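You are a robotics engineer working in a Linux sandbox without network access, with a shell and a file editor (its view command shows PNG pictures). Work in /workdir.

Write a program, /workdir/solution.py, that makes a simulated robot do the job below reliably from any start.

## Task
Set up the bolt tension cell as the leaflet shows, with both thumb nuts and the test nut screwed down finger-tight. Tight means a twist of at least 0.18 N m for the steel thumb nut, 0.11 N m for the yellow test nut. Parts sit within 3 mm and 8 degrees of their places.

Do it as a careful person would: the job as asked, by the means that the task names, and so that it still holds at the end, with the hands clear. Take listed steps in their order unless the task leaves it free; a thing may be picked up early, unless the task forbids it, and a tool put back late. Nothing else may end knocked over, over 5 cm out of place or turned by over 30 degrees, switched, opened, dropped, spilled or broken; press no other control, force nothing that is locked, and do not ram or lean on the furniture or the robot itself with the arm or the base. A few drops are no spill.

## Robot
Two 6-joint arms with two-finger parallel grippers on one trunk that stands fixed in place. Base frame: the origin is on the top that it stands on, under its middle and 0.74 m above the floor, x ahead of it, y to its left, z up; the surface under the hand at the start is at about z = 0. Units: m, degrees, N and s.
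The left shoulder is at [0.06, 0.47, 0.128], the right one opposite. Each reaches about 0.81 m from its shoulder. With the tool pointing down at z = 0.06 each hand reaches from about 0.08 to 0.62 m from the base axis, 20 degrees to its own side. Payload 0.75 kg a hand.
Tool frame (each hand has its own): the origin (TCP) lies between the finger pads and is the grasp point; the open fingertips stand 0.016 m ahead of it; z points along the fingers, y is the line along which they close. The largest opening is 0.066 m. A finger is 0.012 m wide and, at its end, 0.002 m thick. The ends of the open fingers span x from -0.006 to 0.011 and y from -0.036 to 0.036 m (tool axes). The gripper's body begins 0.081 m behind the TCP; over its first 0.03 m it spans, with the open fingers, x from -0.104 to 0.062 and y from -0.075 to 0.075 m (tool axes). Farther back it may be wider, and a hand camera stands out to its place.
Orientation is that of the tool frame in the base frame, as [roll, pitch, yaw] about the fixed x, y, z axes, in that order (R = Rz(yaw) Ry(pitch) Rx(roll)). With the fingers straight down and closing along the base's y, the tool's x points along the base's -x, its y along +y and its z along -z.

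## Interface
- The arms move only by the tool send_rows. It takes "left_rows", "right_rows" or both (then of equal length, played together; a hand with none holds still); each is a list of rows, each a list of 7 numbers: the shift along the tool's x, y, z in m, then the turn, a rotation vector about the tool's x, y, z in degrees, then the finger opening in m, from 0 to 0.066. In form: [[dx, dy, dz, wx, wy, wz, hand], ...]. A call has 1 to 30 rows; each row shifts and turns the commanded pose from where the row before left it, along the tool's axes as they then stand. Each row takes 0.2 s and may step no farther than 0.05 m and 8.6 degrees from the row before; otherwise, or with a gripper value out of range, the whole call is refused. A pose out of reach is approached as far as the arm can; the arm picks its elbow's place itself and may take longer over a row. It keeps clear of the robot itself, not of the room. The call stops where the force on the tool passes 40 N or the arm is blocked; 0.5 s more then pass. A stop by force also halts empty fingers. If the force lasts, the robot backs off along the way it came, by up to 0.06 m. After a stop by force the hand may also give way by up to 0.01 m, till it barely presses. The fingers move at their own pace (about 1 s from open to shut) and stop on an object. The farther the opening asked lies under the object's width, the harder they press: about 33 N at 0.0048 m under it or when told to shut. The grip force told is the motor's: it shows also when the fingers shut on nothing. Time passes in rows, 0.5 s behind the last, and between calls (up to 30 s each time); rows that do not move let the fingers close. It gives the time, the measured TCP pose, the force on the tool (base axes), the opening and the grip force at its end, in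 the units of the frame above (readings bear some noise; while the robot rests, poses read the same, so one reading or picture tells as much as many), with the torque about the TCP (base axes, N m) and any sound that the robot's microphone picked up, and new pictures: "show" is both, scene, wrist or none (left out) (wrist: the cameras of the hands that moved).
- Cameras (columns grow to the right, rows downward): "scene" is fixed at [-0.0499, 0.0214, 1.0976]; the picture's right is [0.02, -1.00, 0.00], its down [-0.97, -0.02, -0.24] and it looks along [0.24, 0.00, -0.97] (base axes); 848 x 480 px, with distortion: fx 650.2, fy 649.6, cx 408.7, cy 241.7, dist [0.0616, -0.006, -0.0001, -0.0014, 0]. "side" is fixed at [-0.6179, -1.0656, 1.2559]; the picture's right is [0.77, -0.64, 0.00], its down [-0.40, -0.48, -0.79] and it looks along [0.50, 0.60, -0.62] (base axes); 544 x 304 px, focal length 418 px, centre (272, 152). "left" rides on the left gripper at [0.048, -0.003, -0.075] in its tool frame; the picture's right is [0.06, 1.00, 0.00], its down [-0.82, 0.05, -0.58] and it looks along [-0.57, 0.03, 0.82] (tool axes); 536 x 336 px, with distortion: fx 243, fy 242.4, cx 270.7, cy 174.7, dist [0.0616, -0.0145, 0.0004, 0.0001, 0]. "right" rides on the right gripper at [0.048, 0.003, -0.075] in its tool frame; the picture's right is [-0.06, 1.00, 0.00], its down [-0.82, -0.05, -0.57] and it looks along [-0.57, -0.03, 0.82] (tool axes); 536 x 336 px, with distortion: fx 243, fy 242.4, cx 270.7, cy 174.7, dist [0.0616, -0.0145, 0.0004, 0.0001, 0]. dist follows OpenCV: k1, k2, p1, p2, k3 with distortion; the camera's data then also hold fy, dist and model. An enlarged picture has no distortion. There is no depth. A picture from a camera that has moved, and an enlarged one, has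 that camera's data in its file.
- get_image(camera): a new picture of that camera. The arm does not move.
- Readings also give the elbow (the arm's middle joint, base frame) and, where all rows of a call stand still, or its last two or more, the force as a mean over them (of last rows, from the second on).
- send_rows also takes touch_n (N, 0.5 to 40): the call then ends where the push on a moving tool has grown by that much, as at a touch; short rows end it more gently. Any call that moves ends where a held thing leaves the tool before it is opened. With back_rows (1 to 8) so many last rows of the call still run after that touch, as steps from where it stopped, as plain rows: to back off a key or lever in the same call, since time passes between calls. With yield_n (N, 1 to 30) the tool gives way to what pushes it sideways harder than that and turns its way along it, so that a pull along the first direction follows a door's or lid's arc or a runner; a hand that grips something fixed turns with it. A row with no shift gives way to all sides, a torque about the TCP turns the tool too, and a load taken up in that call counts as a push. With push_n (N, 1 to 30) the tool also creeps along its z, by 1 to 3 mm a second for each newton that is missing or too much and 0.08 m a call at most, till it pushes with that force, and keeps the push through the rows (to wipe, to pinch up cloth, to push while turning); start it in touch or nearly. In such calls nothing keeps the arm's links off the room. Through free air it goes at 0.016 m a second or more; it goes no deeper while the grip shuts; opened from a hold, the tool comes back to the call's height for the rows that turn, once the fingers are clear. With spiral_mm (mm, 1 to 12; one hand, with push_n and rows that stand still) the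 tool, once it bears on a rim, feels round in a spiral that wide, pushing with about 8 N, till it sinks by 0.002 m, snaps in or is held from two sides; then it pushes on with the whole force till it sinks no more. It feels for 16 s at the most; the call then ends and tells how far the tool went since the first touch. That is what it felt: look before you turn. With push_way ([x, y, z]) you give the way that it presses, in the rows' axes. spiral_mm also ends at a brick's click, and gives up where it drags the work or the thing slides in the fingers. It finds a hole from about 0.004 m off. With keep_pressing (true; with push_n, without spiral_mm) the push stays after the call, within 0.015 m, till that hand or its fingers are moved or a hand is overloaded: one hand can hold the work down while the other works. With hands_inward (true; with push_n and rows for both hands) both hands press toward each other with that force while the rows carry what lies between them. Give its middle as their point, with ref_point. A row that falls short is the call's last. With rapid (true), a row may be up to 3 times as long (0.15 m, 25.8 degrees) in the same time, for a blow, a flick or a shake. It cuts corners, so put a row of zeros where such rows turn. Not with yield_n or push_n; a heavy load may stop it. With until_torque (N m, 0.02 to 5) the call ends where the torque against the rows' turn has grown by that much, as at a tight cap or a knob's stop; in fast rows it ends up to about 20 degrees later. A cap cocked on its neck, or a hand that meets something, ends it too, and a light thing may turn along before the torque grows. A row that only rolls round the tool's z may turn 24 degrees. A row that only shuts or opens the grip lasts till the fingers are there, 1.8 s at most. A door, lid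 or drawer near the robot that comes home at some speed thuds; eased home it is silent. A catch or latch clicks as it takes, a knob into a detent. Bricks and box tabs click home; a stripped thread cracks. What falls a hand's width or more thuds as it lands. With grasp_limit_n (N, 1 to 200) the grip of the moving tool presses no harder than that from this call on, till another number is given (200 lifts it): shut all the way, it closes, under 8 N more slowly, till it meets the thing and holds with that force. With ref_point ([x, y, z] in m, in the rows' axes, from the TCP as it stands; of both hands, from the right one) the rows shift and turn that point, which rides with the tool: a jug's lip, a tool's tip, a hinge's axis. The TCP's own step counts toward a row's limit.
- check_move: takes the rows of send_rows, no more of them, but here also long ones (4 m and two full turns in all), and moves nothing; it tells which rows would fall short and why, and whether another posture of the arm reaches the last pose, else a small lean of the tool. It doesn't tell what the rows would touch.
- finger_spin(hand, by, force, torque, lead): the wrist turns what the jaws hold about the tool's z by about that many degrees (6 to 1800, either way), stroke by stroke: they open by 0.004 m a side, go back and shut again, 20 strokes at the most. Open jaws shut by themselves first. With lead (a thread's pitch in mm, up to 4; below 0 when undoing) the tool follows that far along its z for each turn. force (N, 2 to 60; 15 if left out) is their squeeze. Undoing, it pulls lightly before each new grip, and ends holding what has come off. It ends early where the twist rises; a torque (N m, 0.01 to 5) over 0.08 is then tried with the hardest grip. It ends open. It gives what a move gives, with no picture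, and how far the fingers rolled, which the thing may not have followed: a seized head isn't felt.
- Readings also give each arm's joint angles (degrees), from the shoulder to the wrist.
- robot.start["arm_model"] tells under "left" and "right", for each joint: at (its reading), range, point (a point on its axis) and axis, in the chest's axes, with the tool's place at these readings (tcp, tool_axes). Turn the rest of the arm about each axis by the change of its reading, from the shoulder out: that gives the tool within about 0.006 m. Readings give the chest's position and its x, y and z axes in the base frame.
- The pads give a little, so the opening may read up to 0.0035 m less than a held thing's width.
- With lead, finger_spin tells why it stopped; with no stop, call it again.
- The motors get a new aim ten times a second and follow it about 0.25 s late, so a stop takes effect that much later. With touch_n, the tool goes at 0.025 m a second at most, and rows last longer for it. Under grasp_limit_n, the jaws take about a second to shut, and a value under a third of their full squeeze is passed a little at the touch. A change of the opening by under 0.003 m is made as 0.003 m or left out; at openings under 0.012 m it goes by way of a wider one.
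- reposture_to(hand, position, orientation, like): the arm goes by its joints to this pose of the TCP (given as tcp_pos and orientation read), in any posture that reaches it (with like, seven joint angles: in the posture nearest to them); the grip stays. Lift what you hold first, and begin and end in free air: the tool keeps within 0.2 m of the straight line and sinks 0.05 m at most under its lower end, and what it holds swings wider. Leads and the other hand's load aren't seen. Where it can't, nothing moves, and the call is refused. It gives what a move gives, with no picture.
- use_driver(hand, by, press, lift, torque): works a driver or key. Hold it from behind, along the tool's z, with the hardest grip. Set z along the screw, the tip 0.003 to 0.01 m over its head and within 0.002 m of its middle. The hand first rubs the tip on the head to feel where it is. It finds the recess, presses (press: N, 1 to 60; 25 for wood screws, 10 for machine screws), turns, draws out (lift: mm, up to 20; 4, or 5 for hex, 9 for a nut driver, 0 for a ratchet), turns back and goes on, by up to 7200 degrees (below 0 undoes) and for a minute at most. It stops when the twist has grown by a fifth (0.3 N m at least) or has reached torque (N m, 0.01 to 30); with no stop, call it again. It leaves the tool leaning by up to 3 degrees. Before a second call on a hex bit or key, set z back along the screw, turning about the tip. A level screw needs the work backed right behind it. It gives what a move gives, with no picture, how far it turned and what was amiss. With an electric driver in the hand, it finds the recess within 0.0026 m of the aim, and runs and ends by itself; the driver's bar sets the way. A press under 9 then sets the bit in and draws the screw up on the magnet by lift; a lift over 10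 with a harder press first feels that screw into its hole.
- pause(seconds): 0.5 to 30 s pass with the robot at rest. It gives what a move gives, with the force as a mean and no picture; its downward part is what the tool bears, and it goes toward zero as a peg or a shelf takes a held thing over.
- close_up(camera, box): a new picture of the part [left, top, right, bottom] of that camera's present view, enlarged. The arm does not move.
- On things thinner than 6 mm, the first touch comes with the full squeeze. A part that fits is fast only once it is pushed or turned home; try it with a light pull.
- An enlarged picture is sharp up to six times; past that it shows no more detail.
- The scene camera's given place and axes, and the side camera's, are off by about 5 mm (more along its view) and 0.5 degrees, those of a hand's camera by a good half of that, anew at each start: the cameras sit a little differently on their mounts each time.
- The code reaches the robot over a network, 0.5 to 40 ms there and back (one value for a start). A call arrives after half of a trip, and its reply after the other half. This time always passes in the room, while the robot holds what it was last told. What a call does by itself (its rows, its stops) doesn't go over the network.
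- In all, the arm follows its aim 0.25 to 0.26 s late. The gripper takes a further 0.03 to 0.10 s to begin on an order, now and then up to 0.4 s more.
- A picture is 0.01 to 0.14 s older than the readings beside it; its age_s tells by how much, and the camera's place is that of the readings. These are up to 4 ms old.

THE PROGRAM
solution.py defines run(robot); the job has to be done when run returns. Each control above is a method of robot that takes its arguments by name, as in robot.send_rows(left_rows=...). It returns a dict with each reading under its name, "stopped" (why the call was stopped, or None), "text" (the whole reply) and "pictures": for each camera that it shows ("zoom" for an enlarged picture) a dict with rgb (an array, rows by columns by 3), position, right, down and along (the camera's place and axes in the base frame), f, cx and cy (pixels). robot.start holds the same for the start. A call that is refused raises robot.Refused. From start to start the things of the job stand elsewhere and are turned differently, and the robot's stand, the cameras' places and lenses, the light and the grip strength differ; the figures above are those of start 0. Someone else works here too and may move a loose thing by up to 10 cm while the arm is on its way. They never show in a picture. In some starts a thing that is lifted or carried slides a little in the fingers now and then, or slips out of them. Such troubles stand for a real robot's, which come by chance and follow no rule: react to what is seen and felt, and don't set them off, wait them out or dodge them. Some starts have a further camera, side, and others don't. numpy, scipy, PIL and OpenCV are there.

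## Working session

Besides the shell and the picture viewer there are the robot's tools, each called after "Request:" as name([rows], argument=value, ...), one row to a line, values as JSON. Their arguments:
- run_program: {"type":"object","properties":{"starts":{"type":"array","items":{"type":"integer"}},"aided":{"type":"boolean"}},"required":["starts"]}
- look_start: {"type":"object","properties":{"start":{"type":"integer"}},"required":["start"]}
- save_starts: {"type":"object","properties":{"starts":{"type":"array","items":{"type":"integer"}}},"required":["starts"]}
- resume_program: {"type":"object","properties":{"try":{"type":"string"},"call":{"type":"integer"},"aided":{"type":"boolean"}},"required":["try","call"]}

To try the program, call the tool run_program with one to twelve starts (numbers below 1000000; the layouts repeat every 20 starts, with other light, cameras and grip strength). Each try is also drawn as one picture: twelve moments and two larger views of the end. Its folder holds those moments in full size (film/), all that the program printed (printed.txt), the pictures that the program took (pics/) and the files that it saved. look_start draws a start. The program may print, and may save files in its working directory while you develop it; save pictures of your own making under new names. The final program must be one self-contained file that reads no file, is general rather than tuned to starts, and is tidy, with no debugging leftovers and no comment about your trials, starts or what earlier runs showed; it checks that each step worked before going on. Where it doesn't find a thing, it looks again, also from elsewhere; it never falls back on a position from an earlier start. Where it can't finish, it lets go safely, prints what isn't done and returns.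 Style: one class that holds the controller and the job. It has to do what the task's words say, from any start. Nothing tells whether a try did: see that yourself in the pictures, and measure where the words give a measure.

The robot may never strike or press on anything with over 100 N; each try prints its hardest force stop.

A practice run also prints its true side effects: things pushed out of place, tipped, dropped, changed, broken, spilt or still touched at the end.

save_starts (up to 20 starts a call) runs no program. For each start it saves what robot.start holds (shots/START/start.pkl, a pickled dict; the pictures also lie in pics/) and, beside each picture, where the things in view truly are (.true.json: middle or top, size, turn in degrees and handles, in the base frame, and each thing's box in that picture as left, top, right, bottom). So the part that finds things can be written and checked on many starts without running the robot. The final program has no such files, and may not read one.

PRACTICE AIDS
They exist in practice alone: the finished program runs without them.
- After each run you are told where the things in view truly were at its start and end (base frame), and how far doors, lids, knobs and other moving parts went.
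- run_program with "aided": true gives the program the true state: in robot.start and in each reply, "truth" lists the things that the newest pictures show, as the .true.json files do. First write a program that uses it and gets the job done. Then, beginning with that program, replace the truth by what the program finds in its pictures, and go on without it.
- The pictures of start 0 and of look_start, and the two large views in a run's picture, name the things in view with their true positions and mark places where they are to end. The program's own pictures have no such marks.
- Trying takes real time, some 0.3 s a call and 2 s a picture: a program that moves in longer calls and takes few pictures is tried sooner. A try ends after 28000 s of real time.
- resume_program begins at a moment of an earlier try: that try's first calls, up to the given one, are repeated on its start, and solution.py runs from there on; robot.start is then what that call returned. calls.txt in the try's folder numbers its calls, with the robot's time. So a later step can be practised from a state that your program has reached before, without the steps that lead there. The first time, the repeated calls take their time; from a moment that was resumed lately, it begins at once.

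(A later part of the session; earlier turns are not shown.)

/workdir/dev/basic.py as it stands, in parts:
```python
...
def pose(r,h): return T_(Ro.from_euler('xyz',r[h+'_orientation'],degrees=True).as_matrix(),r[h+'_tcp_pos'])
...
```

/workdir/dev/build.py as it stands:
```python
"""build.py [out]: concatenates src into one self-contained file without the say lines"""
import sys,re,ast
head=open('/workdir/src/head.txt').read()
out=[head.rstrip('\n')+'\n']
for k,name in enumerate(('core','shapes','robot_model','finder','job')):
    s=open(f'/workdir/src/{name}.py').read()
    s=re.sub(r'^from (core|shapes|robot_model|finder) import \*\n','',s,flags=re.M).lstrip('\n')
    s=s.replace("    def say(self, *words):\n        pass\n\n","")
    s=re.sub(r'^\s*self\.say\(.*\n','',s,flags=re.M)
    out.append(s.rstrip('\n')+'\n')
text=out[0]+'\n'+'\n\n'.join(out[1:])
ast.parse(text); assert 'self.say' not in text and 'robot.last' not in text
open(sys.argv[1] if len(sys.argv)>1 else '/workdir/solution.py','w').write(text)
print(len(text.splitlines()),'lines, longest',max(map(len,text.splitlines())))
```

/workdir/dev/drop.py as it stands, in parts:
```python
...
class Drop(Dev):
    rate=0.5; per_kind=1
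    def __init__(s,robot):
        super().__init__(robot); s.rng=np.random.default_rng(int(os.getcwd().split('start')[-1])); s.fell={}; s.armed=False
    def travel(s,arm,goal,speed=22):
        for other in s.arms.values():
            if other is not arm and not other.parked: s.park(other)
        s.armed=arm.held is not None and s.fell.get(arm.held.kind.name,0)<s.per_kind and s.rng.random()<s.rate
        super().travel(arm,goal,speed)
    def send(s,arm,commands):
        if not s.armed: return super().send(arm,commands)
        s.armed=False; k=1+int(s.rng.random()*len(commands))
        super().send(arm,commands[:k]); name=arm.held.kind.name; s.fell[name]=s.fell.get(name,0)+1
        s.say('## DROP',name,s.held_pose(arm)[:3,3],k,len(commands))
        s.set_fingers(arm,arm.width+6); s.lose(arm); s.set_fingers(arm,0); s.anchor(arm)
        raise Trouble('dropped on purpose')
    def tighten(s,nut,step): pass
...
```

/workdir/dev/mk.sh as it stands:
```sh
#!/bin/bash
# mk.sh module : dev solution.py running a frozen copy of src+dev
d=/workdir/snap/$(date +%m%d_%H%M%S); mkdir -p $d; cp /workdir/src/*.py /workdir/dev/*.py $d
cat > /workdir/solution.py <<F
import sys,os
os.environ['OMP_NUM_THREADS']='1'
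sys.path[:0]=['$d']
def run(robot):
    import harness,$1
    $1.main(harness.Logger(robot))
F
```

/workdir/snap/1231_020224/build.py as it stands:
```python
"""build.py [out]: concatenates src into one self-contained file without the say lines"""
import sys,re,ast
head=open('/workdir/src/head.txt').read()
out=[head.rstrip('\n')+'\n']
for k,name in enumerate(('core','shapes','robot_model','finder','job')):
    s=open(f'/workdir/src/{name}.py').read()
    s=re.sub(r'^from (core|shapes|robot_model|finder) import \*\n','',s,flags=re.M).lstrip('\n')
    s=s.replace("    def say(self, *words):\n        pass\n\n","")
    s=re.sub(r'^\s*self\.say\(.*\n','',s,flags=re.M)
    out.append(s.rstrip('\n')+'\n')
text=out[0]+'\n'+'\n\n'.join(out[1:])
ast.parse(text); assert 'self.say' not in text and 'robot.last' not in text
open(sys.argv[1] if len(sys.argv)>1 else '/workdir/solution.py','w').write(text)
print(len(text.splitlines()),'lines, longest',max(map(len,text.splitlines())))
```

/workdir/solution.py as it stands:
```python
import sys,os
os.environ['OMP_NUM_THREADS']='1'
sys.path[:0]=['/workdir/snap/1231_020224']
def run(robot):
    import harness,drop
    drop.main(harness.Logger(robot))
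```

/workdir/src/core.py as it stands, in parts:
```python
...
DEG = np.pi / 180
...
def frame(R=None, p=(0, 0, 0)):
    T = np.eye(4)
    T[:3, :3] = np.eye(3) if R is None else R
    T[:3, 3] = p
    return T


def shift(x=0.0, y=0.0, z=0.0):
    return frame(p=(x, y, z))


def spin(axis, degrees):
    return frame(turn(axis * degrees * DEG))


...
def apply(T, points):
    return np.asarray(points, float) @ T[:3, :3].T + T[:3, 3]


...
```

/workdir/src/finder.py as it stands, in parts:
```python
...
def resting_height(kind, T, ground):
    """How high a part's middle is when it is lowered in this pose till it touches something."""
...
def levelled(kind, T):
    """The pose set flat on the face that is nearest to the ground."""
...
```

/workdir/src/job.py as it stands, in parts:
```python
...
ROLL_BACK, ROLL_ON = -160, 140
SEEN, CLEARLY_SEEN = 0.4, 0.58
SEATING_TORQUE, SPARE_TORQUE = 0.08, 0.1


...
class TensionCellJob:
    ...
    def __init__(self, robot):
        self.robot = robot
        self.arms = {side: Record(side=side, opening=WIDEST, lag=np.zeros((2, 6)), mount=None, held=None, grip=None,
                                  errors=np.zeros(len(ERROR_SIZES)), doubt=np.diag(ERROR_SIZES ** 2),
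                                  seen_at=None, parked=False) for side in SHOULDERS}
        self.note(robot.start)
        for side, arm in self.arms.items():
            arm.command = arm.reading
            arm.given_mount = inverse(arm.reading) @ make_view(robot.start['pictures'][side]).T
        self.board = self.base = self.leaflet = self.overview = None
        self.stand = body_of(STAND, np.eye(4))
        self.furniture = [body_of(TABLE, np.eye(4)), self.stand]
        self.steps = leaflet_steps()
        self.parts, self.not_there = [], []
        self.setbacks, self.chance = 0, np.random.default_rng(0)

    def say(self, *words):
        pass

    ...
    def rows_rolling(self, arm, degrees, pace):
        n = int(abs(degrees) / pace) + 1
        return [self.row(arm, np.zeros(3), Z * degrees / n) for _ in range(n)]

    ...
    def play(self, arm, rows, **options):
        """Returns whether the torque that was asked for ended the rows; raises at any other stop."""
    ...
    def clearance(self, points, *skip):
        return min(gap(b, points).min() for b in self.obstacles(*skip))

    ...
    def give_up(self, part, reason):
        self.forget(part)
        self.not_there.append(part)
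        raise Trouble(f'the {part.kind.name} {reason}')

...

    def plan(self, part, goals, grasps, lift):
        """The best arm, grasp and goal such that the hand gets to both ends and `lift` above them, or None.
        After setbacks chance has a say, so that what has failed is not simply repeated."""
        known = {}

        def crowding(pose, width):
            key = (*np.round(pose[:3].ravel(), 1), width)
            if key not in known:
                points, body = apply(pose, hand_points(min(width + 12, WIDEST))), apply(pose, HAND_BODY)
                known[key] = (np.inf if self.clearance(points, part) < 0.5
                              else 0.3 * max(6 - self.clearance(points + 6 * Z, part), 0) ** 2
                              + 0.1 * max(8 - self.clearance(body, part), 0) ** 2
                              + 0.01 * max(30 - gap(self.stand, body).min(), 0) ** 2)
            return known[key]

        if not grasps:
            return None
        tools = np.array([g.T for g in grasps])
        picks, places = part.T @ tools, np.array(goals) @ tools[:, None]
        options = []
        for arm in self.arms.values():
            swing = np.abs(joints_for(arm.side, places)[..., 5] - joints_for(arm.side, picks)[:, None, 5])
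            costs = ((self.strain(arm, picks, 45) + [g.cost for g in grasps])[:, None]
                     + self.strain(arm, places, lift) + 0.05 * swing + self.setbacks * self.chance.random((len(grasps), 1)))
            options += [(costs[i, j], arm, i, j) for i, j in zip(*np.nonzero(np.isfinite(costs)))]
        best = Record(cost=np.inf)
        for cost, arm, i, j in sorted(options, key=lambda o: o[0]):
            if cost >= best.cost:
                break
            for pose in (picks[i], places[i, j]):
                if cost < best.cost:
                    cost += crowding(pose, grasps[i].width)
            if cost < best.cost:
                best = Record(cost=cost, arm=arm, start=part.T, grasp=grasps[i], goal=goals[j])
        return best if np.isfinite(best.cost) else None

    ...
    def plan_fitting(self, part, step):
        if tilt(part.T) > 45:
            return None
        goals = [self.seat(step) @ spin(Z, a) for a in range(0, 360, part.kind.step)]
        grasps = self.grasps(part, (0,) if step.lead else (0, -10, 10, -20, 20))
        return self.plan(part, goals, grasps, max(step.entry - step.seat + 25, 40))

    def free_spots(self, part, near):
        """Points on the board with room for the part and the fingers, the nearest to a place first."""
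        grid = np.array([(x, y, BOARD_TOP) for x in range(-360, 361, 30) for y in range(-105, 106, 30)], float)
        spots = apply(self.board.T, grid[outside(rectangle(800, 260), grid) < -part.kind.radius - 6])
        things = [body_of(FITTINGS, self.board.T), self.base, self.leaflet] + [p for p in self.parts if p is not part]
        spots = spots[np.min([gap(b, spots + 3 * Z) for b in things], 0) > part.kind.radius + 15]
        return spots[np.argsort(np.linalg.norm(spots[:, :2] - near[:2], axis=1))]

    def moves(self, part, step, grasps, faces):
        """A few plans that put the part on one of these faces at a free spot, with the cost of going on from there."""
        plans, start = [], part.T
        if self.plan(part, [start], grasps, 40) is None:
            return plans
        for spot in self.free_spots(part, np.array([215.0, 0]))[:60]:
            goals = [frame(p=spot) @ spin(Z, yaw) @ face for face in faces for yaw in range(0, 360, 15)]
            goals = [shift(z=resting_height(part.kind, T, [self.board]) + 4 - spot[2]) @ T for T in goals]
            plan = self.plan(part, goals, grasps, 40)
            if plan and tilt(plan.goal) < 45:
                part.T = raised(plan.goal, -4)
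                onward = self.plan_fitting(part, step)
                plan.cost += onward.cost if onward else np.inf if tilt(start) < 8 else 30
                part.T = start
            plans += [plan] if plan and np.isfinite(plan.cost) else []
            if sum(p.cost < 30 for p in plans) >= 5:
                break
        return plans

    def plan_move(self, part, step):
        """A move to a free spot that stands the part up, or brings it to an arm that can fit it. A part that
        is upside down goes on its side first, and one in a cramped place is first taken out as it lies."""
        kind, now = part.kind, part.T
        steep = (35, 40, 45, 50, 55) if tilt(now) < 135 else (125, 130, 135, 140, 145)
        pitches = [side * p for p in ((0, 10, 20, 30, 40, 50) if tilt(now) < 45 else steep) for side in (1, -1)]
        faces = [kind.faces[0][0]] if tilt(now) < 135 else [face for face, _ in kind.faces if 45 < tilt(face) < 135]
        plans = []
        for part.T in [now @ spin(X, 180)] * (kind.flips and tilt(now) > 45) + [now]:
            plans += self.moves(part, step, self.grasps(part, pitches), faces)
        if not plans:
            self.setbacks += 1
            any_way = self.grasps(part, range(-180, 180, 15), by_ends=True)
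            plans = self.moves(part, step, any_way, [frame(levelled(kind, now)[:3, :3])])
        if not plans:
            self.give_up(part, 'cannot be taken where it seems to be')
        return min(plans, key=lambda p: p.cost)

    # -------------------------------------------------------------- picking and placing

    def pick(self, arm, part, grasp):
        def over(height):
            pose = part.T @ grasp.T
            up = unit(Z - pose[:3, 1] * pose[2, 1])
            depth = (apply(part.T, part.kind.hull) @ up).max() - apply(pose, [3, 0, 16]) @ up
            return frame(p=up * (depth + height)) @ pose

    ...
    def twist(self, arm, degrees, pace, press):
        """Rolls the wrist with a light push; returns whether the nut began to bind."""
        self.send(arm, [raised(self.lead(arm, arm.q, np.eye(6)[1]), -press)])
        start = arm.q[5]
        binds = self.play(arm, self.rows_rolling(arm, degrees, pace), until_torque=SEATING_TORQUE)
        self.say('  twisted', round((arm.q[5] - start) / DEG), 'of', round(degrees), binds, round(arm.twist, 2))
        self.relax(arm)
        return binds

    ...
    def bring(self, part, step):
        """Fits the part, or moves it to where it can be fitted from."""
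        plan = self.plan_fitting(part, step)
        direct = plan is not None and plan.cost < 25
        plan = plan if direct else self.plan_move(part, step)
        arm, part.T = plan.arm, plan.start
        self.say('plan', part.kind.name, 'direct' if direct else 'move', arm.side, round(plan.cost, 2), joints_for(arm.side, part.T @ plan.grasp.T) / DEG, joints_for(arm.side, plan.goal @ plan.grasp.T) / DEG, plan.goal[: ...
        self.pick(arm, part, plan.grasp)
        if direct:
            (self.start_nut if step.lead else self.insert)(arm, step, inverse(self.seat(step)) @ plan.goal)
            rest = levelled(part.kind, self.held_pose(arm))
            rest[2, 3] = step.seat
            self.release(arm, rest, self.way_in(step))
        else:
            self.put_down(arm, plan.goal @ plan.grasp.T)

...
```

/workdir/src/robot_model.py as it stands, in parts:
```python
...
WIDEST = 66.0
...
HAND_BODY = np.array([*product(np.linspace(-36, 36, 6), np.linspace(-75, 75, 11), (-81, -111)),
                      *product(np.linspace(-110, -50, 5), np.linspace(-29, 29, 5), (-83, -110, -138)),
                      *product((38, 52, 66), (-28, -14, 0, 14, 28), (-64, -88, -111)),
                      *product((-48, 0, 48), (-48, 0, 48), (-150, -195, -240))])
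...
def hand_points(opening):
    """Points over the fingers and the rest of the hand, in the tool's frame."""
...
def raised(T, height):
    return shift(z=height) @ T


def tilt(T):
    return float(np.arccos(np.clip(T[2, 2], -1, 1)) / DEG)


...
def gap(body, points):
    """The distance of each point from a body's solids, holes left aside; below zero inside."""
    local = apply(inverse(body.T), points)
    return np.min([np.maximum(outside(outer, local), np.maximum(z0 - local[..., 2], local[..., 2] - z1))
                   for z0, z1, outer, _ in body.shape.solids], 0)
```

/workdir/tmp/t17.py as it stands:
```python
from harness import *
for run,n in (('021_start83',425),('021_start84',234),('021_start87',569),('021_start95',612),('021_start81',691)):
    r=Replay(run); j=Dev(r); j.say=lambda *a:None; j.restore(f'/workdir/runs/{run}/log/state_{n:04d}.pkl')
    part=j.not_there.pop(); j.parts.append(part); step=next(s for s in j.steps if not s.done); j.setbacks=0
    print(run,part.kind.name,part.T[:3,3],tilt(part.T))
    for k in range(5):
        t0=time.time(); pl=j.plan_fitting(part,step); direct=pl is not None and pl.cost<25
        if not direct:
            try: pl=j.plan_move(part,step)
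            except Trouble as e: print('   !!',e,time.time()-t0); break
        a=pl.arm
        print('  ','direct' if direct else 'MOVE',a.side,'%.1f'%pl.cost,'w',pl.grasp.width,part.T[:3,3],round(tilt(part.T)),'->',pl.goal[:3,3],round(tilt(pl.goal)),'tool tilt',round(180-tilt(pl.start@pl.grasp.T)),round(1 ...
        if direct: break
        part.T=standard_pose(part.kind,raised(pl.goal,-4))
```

```bash
cd /workdir && ./py - <<'E'
p='/workdir/src/job.py'; s=open(p).read()
old=s[s.index("    def plan(self"):s.index("        if not grasps:\n")]
new='''    def crowding(self, part, pose, width):
        """A cost that grows as the open hand nears other things; to brush them is a last resort."""
        key = (*np.round(pose[:3].ravel(), 1), width)
        if key not in self.crowded:
            points, body = apply(pose, hand_points(min(width + 12, WIDEST))), apply(pose, HAND_BODY)
            short = 0.5 - self.clearance(points, part)
            self.crowded[key] = (np.inf if short > 3 else (short > 0) * (LAST_RESORT + 10 * short)
                                 + 0.3 * max(6 - self.clearance(points + 6 * Z, part), 0) ** 2
                                 + 0.1 * max(8 - self.clearance(body, part), 0) ** 2
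                                 + 0.01 * max(30 - gap(self.stand, body).min(), 0) ** 2)
        return self.crowded[key]

    def plan(self, part, goals, grasps, lift):
        """The best arm, grasp and goal such that the hand gets to both ends and `lift` above them, or None.
        After setbacks chance has a say, so that what has failed is not simply repeated."""
'''
s=s.replace(old,new)
s=s.replace("cost += crowding(pose, grasps[i].width)","cost += self.crowding(part, pose, grasps[i].width)")
s=s.replace("SEEN, CLEARLY_SEEN = 0.4, 0.58\n","SEEN, CLEARLY_SEEN = 0.4, 0.58\nLAST_RESORT = 25\n")
s=s.replace("self.parts, self.not_there = [], []","self.parts, self.not_there, self.crowded = [], [], {}")
old=s[s.index("    def moves(self"):s.index("    # -------------------------------------------------------------- picking")]
new='''    def moves(self, part, step, grasps, faces):
        """A few plans that put the part on one of these faces at a free spot, with the cost of going on from there."""
        plans, start = [], part.T
        taking = self.plan(part, [raised(start, 20)], grasps, 20)
        for spot in self.free_spots(part, np.array([215.0, 0]))[:60] if taking else ():
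            goals = [frame(p=spot) @ spin(Z, yaw) @ face for face in faces for yaw in range(0, 360, 15)]
            goals = [shift(z=resting_height(part.kind, T, [self.board]) + 4 - spot[2]) @ T for T in goals]
            plan = self.plan(part, goals, grasps, 40)
            if plan and tilt(plan.goal) < 45:
                part.T = raised(plan.goal, -4)
                onward = self.plan_fitting(part, step)
                plan.cost += min(onward.cost if onward else np.inf, np.inf if tilt(start) < 8 else LAST_RESORT)
                part.T = start
            plans += [plan] if plan and np.isfinite(plan.cost) else []
            if sum(p.cost < taking.cost + 20 for p in plans) >= 5:
                break
        return plans

    def plan_move(self, part, step):
        """A move to a free spot that stands the part up, or brings it to an arm that can fit it. A part that
        is upside down goes on its side first, and one in a cramped place is first taken out as it lies."""
        kind, now, plans = part.kind, part.T, []
        if tilt(now) < 45:
            pitches, faces, turns = (0, 10, 20, 30, 40, 50), [np.eye(4)], [np.eye(4)]
        elif tilt(now) < 135:
            pitches, faces, turns = (35, 40, 45, 50, 55), [np.eye(4)], [np.eye(4)] + [spin(X, 180)] * kind.flips
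        else:
            pitches, faces = (125, 130, 135, 140, 145), [face for face, _ in kind.faces if 45 < tilt(face) < 135]
            turns = [spin(Z, a) for a in range(0, 180, max(kind.step, 30))]
        for part.T in now @ np.array(turns):
            grasps = self.grasps(part, sorted({side * pitch for pitch in pitches for side in (1, -1)}))
            plans += self.moves(part, step, [g for g in grasps if tilt(now) < 135 or np.abs(g.T[:2, 1]).max() > 0.99], faces)
        part.T = now
        if all(p.cost > LAST_RESORT for p in plans):
            any_way = self.grasps(part, range(-180, 180, 8), by_ends=True)
            plans += self.moves(part, step, any_way, [frame(levelled(kind, now)[:3, :3])])
            self.setbacks += 1
        if not plans:
            self.give_up(part, 'cannot be taken where it seems to be')
        return min(plans, key=lambda p: p.cost)

'''
s=s.replace(old,new)
s=s.replace('''        plan = self.plan_fitting(part, step)
        direct = plan is not None and plan.cost < 25''','''        self.crowded.clear()
        plan = self.plan_fitting(part, step)
        direct = plan is not None and plan.cost < LAST_RESORT''')
open(p,'w').write(s)
E
sed -i 's/t0=time.time(); pl=j.plan_fitting/t0=time.time(); j.crowded.clear(); pl=j.plan_fitting/' tmp/t17.py tmp/t7.py; ./py tmp/t17.py; ./py tmp/t7.py 20 24 26 28 29 30 33 35 38 39
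```

```text
021_start83 thumb nut [ 352.83 -174.47   19.55] 180.0
   MOVE right 4.4 w 26 [ 352.83 -174.47   19.55] 180 -> [237.83 -35.68  29.05] 90 tool tilt 40 50 gc 3.8 clr [np.float64(1.4), np.float64(8.3)] 15.8s
   MOVE right 0.1 w 26 [237.83 -35.68  25.05] 90 -> [207.55  24.18  29.05] 90 tool tilt 2 2 gc 0.0 clr [np.float64(6.3), np.float64(12.2)] 0.8s
   MOVE left 3.8 w 26 [207.55  24.18  25.05] 90 -> [207.55  24.18  23.55] 0 tool tilt 50 40 gc 2.8 clr [np.float64(4.3), np.float64(7.5)] 1.5s
   direct right 0.1 w 26 [207.55  24.18  19.55] 0 -> [313.08 -90.33  88.55] 0 tool tilt 0 0 gc 0.0 clr [np.float64(5.0), np.float64(5.1)] 0.0s
021_start84 ring [350.73 -22.9   56.  ] 89.9999999999427
   MOVE right 7.1 w 43.4 [350.73 -22.9   56.  ] 90 -> [237.59 114.17  27.  ] 0 tool tilt 56 35 gc 4.1 clr [np.float64(2.5), np.float64(10.4)] 3.7s
   direct left 0.4 w 43.4 [237.59 114.17  23.  ] 0 -> [311.7  -36.27  59.  ] 0 tool tilt 10 10 gc 0.3 clr [np.float64(6.7), np.float64(7.3)] 0.1s
021_start87 test nut [ 447.01 -145.9    14.66] 29.410312723273403
   MOVE right 9.2 w 20.8 [ 447.01 -145.9    14.66] 29 -> [208.31 -33.01  21.4 ] 0 tool tilt 11 40 gc 7.8 clr [np.float64(1.6), np.float64(5.2)] 2.4s
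   direct right 0.0 w 18 [208.31 -33.01  17.4 ] 0 -> [313.31 -33.28 103.4 ] 0 tool tilt 0 0 gc 0.0 clr [np.float64(2.7), np.float64(2.7)] 0.0s
021_start95 test nut [442.73 -70.15  15.44] 29.69519830302604
   MOVE right 44.1 w 20.8 [442.73 -70.15  15.44] 30 -> [204.16  -1.71  21.4 ] 0 tool tilt 31 60 gc 9.8 clr [np.float64(-0.0), np.float64(5.5)] 3.6s
   direct right 0.4 w 18 [204.16  -1.71  17.4 ] 0 -> [309.25 -31.37 103.4 ] 0 tool tilt 0 0 gc 0.0 clr [np.float64(2.7), np.float64(2.7)] 0.0s
021_start81 test nut [ 444.18 -107.03   14.92] 30.16839405524479
   MOVE right 7.1 w 18 [ 444.18 -107.03   14.92] 30 -> [236.27 -38.74  21.4 ] 0 tool tilt 6 36 gc 1.9 clr [np.float64(1.8), np.float64(8.3)] 2.8s
   direct right 1.0 w 18 [236.27 -38.74  17.4 ] 0 -> [311.27 -38.56 103.4 ] 0 tool tilt 0 0 gc 0.0 clr [np.float64(2.7), np.float64(2.7)] 0.0s
start 20 [302.42 -39.02]
   holder    direct left 0.6 [159.83 164.52  18.83] 28 -> [302.42 -39.02  36.  ] tool tilt 18 10 gc 0.3 clr [72, 19] 0.0s
start 24 [309.05 -36.99]
   ring      direct left 1.9 [457.71 216.75  17.53] 20 -> [309.05 -36.99  59.  ] tool tilt 0 20 gc 1.2 clr [16, 25] 0.1s
start 26 [310.44 -43.87]
   ring      direct left 0.8 [459.41 284.38  17.69] 20 -> [310.44 -43.87  59.  ] tool tilt 10 10 gc 0.3 clr [45, 34] 0.1s
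start 28 [313.87 -41.67]
   sleeve    MOVE left 3.4 [161.65  90.17   8.96] 90 -> [300.39 108.48  34.5 ] tool tilt 35 55 gc 2.8 clr [10, 20] 2.7s
start 29 [312.56  65.43]
   thumb nut MOVE right 5.2 [169.88 -99.55  13.05] 90 -> [207.84 -54.81  23.55] tool tilt 38 55 gc 4.1 clr [18, 16] 2.4s
   test nut  MOVE right 3.4 [ 395.68 -348.87    5.4 ] 0 -> [207.77 -24.81  21.4 ] tool tilt 0 0 gc 0.0 clr [70, 19] 1.1s
start 30 [315.8  -36.41]
   ring      direct left 0.6 [460.36 259.15  18.11] 22 -> [315.8  -36.41  59.  ] tool tilt 12 10 gc 0.3 clr [11, 34] 0.1s
start 33 [313.85 -35.81]
   ring      direct left 0.5 [455.53 280.87  18.91] 25 -> [313.85 -35.81  59.  ] tool tilt 15 10 gc 0.3 clr [32, 34] 0.1s
start 35 [313.16 -33.42]
   holder    MOVE left 3.9 [157.07 197.11  14.  ] 90 -> [327.73 176.61  28.  ] tool tilt 40 50 gc 2.8 clr [14, 11] 0.6s
start 38 [306.99 -36.05]
   ring      direct left 1.3 [449.03 216.24  18.58] 24 -> [306.99 -36.05  59.  ] tool tilt 4 20 gc 1.2 clr [14, 25] 0.1s
   test nut  MOVE right 12.8 [ 451.16 -299.31    9.  ] 90 -> [201.99 -36.14  21.4 ] tool tilt 35 55 gc 8.8 clr [12, 13] 2.2s
start 39 [309.93 -83.59]
   thumb nut MOVE left 0.0 [267.07 241.78  19.55] 0 -> [204.8    6.25  23.55] tool tilt 0 0 gc 0.0 clr [85, 29] 1.0s
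   bush      MOVE left 4.5 [470.86 246.98  10.96] 90 -> [204.8    6.25  28.  ] tool tilt 45 45 gc 2.8 clr [6, 12] 2.3s
   test nut  MOVE right 10.5 [ 450.86 -386.95    9.  ] 90 -> [204.89 -53.75  21.4 ] tool tilt 35 55 gc 8.8 clr [20, 13] 1.8s
```

```bash
cd /workdir && ./py - <<'E'
p='/workdir/src/job.py'; s=open(p).read()
s=s.replace('''        """A few plans that put the part on one of these faces at a free spot, with the cost of going on from there."""
        plans, start = [], part.T
''','''        """A few plans that put the part on one of these faces at a free spot, with the cost of going on from there.
        On its side it is laid along the board, where there is room for the hand at both its ends."""
        plans, start = [], part.T
        ways = [spin(Z, yaw) @ face for face in faces for yaw in range(0, 360, 15)]
''')
s=s.replace("goals = [frame(p=spot) @ spin(Z, yaw) @ face for face in faces for yaw in range(0, 360, 15)]","goals = [frame(p=spot) @ way for way in ways if abs(way[0, 2]) < 0.6]")
s=s.replace('''        start = arm.q[5]
        binds = self.play(arm, self.rows_rolling(arm, degrees, pace), until_torque=SEATING_TORQUE)
        self.say('  twisted', round((arm.q[5] - start) / DEG), 'of', round(degrees), binds, round(arm.twist, 2))
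''','''        binds = self.play(arm, self.rows_rolling(arm, degrees, pace), until_torque=SEATING_TORQUE)
        self.say('  twisted to', round(arm.q[5] / DEG), 'asked', round(degrees), binds, round(arm.twist, 2))
''')
open(p,'w').write(s)
E
./py tmp/t17.py | head -5; ./py dev/build.py; python3 -m pyflakes solution.py 2>&1 | head; awk 'length>125' solution.py | wc -l
```

```text
021_start83 thumb nut [ 352.83 -174.47   19.55] 180.0
   MOVE right 4.6 w 26 [ 352.83 -174.47   19.55] 180 -> [207.97 -65.82  29.05] 90 tool tilt 40 50 gc 3.8 clr [np.float64(1.4), np.float64(6.5)] 8.4s
   MOVE right 5.0 w 26 [207.97 -65.82  25.05] 90 -> [237.83 -35.68  23.55] 0 tool tilt 35 55 gc 2.8 clr [np.float64(7.0), np.float64(4.8)] 0.9s
   direct right 0.1 w 26 [237.83 -35.68  19.55] 0 -> [313.08 -90.33  88.55] 0 tool tilt 0 0 gc 0.0 clr [np.float64(5.0), np.float64(5.1)] 0.1s
021_start84 ring [350.73 -22.9   56.  ] 89.9999999999427
1799 lines, longest 132
python3.13: No module named pyflakes
5
```

Request:
run_program(starts=[109,118,119,101])

```text
start 109: the program ran to its end; ended at 1246 s after 789 calls; force stops 0; side effects: none; picture: runs/022_start109/film.png
truly, at the start (base frame, m): bolt head holder middle [0.207, 0.076, 0.024], turned 91.0 degrees; yellow test bolt middle [0.386, 0.156, 0.046], turned 100.0 degrees; load cell ring middle [0.403, 0.293, 0.023], turned 8.0 degrees; cell spacer sleeve middle [0.219, 0.13, 0.031], turned 22.0 degrees; cell spacer sleeve middle [0.326, -0.245, 0.031], turned -164.0 degrees; bearing plate middle [0.365, -0.135, 0.025], turned -90.0 degrees; brass bolt bush middle [0.42, 0.392, 0.024], turned 61.0 degrees; hardened washer middle [0.27, -0.085, 0.023], turned -90.0 degrees; steel thumb nut middle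 [0.298, 0.437, 0.02], turned -156.0 degrees; steel thumb nut middle [0.167, -0.1, 0.013], turned -90.0 degrees; yellow test nut middle [0.392, -0.349, 0.005], turned 158.0 degrees; tension cell base middle [0.31, 0.065, 0.05], turned -90.0 degrees; tension cell work board middle [0.31, 0.065, 0.013], turned -90.0 degrees; tension cell leaflet middle [0.545, 0.065, 0.133], turned -90.0 degrees
truly, at the end (base frame, m): bolt head holder middle [0.311, 0.064, 0.036], turned 89.0 degrees; yellow test bolt middle [0.311, 0.064, 0.075], turned 83.0 degrees; load cell ring middle [0.311, 0.065, 0.06], turned -25.0 degrees; cell spacer sleeve middle [0.311, 0.119, 0.053], turned 32.0 degrees; cell spacer sleeve middle [0.31, 0.009, 0.053], turned -150.0 degrees; bearing plate middle [0.311, 0.065, 0.076], turned -90.0 degrees; brass bolt bush middle [0.311, 0.065, 0.083], turned 6.0 degrees; hardened washer middle [0.311, 0.065, 0.097], turned -88.0 degrees; steel thumb nut middle [0.311, 0.119, 0.089], turned -173.0 degrees; steel thumb nut middle [0.311, 0.009, 0.089], turned 94.0 degrees; yellow test nut middle [0.311, 0.064, 0.104], turned -6.0 degrees; orange cloth middle [0.279, -0.432, 0.022], its own corners [[0.346, -0.405, 0.017], [0.326, -0.517, 0.022], [0.333, -0.461, 0.052], [0.242, -0.346, 0.001]], 22% lying open
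The cell is built and its three nuts are tight.

start 118: the program ran to its end; ended at 1149 s after 706 calls; force stops 0; side effects: none; picture: runs/022_start118/film.png
truly, at the start (base frame, m): bolt head holder middle [0.213, -0.015, 0.024], turned 162.0 degrees; yellow test bolt middle [0.399, 0.001, 0.046], turned -42.0 degrees; load cell ring middle [0.452, 0.217, 0.019], turned -4.0 degrees; cell spacer sleeve middle [0.312, 0.164, 0.031], turned -19.0 degrees; cell spacer sleeve middle [0.218, -0.215, 0.031], turned -35.0 degrees; bearing plate middle [0.365, -0.235, 0.025], turned -90.0 degrees; brass bolt bush middle [0.333, 0.353, 0.024], turned -179.0 degrees; hardened washer middle [0.27, -0.185, 0.023], turned -90.0 degrees; steel thumb nut middle [0.28, 0.294, 0.02], turned -153.0 degrees; steel thumb nut middle [0.189, -0.295, 0.02], turned -151.0 degrees; yellow test nut middle [0.454, -0.298, 0.009], turned 89.0 degrees; tension cell base middle [0.31, -0.035, 0.05], turned -90.0 degrees; tension cell work board middle [0.31, -0.035, 0.013], turned -90.0 degrees; tension cell leaflet middle [0.545, -0.035, 0.133], turned -90.0 degrees
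truly, at the end (base frame, m): bolt head holder middle [0.309, -0.036, 0.036], turned 89.0 degrees; yellow test bolt middle [0.31, -0.036, 0.075], turned -36.0 degrees; load cell ring middle [0.31, -0.036, 0.06], turned -65.0 degrees; cell spacer sleeve middle [0.31, 0.019, 0.053], turned -34.0 degrees; bearing plate middle [0.309, -0.036, 0.076], turned -90.0 degrees; brass bolt bush middle [0.309, -0.036, 0.083], turned 140.0 degrees; hardened washer middle [0.309, -0.036, 0.097], turned -128.0 degrees; steel thumb nut middle [0.31, 0.019, 0.089], turned -144.0 degrees; steel thumb nut middle [0.309, -0.091, 0.089], turned -132.0 degrees; yellow test nut middle [0.31, -0.036, 0.104], turned 113.0 degrees; orange cloth middle [0.279, -0.532, 0.022], its own corners [[0.346, -0.505, 0.017], [0.326, -0.617, 0.022], [0.333, -0.561, 0.052], [0.242, -0.446, 0.001]], 22% lying open
The cell is built and its three nuts are tight.

start 119: the program ran to its end; ended at 1221 s after 773 calls; force stops 0; side effects: none; picture: runs/022_start119/film.png
truly, at the start (base frame, m): bolt head holder middle [0.188, -0.012, 0.024], turned 28.0 degrees; yellow test bolt middle [0.387, -0.005, 0.046], turned 53.0 degrees; load cell ring middle [0.418, 0.175, 0.023], turned -74.0 degrees; cell spacer sleeve middle [0.187, -0.071, 0.031], turned -139.0 degrees; cell spacer sleeve middle [0.266, -0.19, 0.031], turned 145.0 degrees; bearing plate middle [0.365, -0.285, 0.025], turned -90.0 degrees; brass bolt bush middle [0.472, 0.245, 0.011], turned 91.0 degrees; hardened washer middle [0.27, -0.235, 0.023], turned -90.0 degrees; steel thumb nut middle [0.268, 0.24, 0.02], turned -166.0 degrees; steel thumb nut middle [0.203, -0.235, 0.02], turned 52.0 degrees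; yellow test nut middle [0.45, -0.388, 0.009], turned -92.0 degrees; tension cell base middle [0.31, -0.085, 0.05], turned -90.0 degrees; tension cell work board middle [0.31, -0.085, 0.013], turned -90.0 degrees; tension cell leaflet middle [0.547, -0.091, 0.133], turned -90.0 degrees
truly, at the end (base frame, m): bolt head holder middle [0.31, -0.084, 0.036], turned 89.0 degrees; yellow test bolt middle [0.31, -0.084, 0.074], turned 24.0 degrees; load cell ring middle [0.31, -0.085, 0.059], turned -70.0 degrees; cell spacer sleeve middle [0.31, -0.029, 0.053], turned -151.0 degrees; cell spacer sleeve middle [0.31, -0.14, 0.053], turned 145.0 degrees; bearing plate middle [0.31, -0.085, 0.076], turned -90.0 degrees; brass bolt bush middle [0.31, -0.085, 0.082], turned 150.0 degrees; hardened washer middle [0.311, -0.085, 0.096], turned -76.0 degrees; steel thumb nut middle [0.31, -0.029, 0.089], turned 169.0 degrees; steel thumb nut middle [0.31, -0.139, 0.089], turned 60.0 degrees; yellow test nut middle [0.31, -0.084, 0.103], turned 50.0 degrees; orange cloth middle [0.279, -0.582, 0.022], its own corners [[0.346, -0.555, 0.017], [0.326, -0.667, 0.022], [0.333, -0.611, 0.052], [0.242, -0.496, 0.001]], 22% lying open
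The cell is built and its three nuts are tight.

start 101: the program ran to its end; ended at 1034 s after 645 calls; force stops 0; side effects: none; picture: runs/022_start101/film.png
truly, at the start (base frame, m): bolt head holder middle [0.211, 0.219, 0.024], turned 20.0 degrees; yellow test bolt middle [0.414, 0.097, 0.046], turned -3.0 degrees; load cell ring middle [0.398, 0.199, 0.023], turned 41.0 degrees; cell spacer sleeve middle [0.279, 0.126, 0.031], turned 130.0 degrees; cell spacer sleeve middle [0.201, -0.148, 0.031], turned -48.0 degrees; bearing plate middle [0.365, -0.235, 0.025], turned -90.0 degrees; brass bolt bush middle [0.314, 0.341, 0.024], turned 57.0 degrees; hardened washer middle [0.27, -0.185, 0.023], turned -90.0 degrees; steel thumb nut middle [0.201, 0.281, 0.02], turned 65.0 degrees; steel thumb nut middle [0.233, -0.404, 0.02], turned 6.0 degrees; yellow test nut middle [0.416, -0.308, 0.017], turned -131.0 degrees; tension cell base middle [0.31, -0.035, 0.05], turned -90.0 degrees; tension cell work board middle [0.31, -0.035, 0.013], turned -90.0 degrees; tension cell leaflet middle [0.545, -0.035, 0.133], turned -90.0 degrees
truly, at the end (base frame, m): bolt head holder middle [0.31, -0.035, 0.036], turned -92.0 degrees; yellow test bolt middle [0.311, -0.035, 0.075], turned -37.0 degrees; load cell ring middle [0.31, -0.035, 0.059], turned 5.0 degrees; cell spacer sleeve middle [0.31, 0.02, 0.053], turned 124.0 degrees; cell spacer sleeve middle [0.31, -0.09, 0.053], turned -59.0 degrees; bearing plate middle [0.311, -0.035, 0.076], turned -90.0 degrees; brass bolt bush middle [0.31, -0.035, 0.082], turned 19.0 degrees; hardened washer middle [0.31, -0.035, 0.096], turned -94.0 degrees; steel thumb nut middle [0.311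, 0.02, 0.089], turned 75.0 degrees; steel thumb nut middle [0.31, -0.09, 0.089], turned 69.0 degrees; yellow test nut middle [0.311, -0.034, 0.104], turned -8.0 degrees; orange cloth middle [0.279, -0.532, 0.022], its own corners [[0.346, -0.505, 0.017], [0.326, -0.617, 0.022], [0.333, -0.561, 0.052], [0.242, -0.446, 0.001]], 22% lying open
The cell is built and its three nuts are tight.
```

View /workdir/runs/022_start109/film.png

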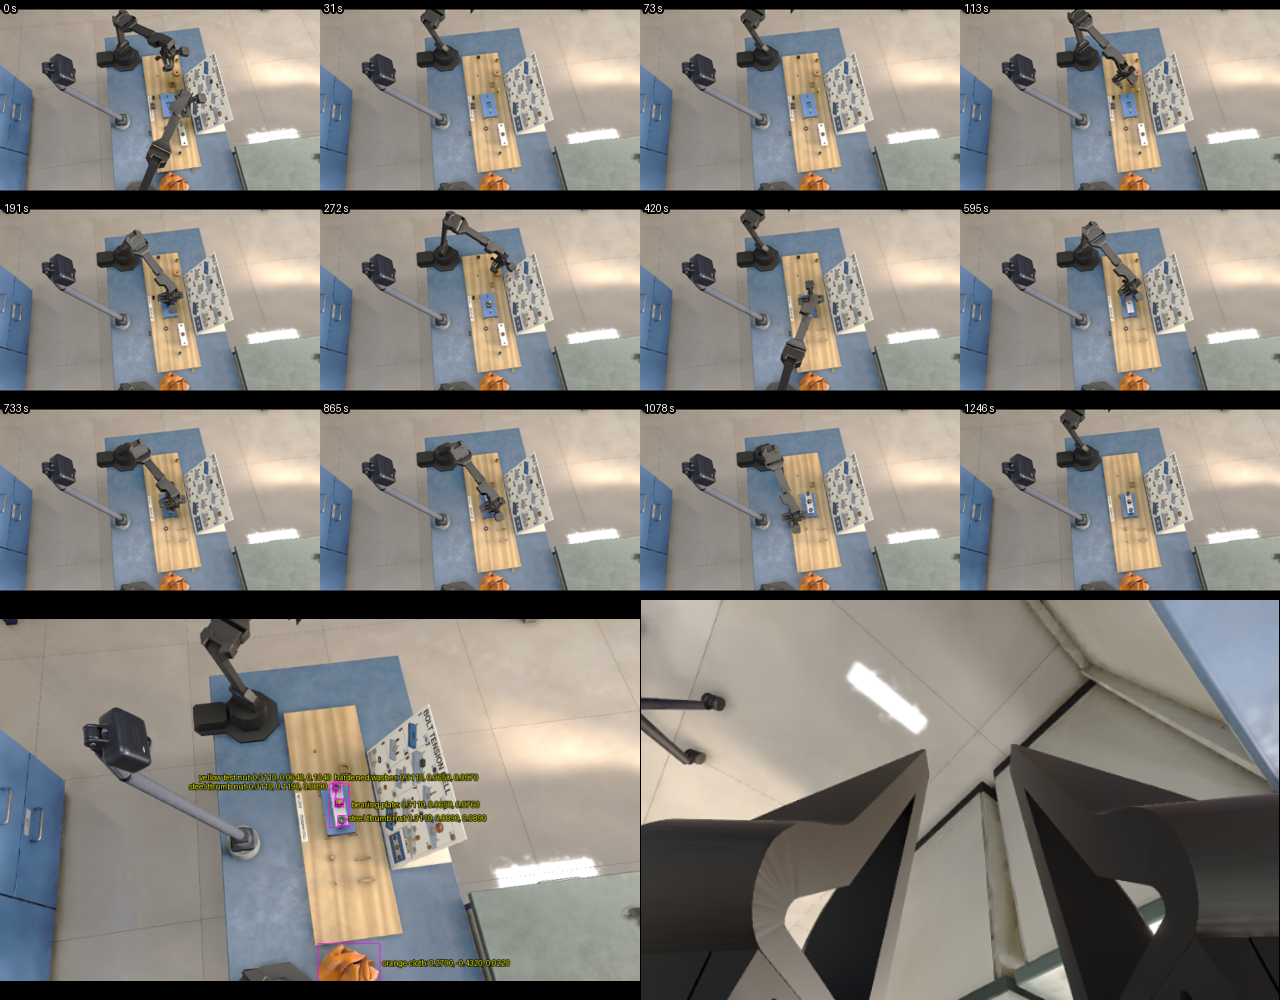

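```bash
cd /workdir && cp solution.py final_022.py
ls runs/022_start109; tail -30 runs/022_start109/calls.txt | cut -c1-220; du -sh runs snap; df -h /workdir | tail -1
```

```text
calls.txt
film
film.png
pics
printed.txt
solution.py
760 1195.8 s send_rows
761 1196.8 s send_rows
762 1197.9 s send_rows
763 1201.2 s send_rows
764 1201.3 s close_up
765 1201.3 s close_up
766 1203.9 s send_rows
767 1204.6 s send_rows
768 1211.8 s send_rows
769 1212.7 s send_rows
770 1213.9 s send_rows
771 1215.6 s send_rows
772 1215.7 s close_up
773 1215.7 s close_up
774 1218.6 s send_rows
775 1219.4 s send_rows
776 1228.2 s send_rows
777 1229.0 s reposture_to
778 1229.9 s send_rows
779 1230.7 s send_rows
780 1231.4 s send_rows
781 1232.2 s send_rows
782 1232.9 s send_rows
783 1233.6 s send_rows
784 1234.6 s send_rows
785 1235.7 s send_rows
786 1238.3 s send_rows
787 1238.3 s close_up
788 1238.4 s close_up
789 1245.8 s send_rows
11G	runs
2.1M	snap
/dev/vda        252G   13G   69G  16% /
```

```bash
cd /workdir && sed -i 's/rate=0.5; per_kind=1/rate=0.65; per_kind=1/' dev/drop.py && dev/mk.sh drop && cat solution.py
```

```text
import sys,os
os.environ['OMP_NUM_THREADS']='1'
sys.path[:0]=['/workdir/snap/1231_044722']
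def run(robot):
    import harness,drop
    drop.main(harness.Logger(robot))
```

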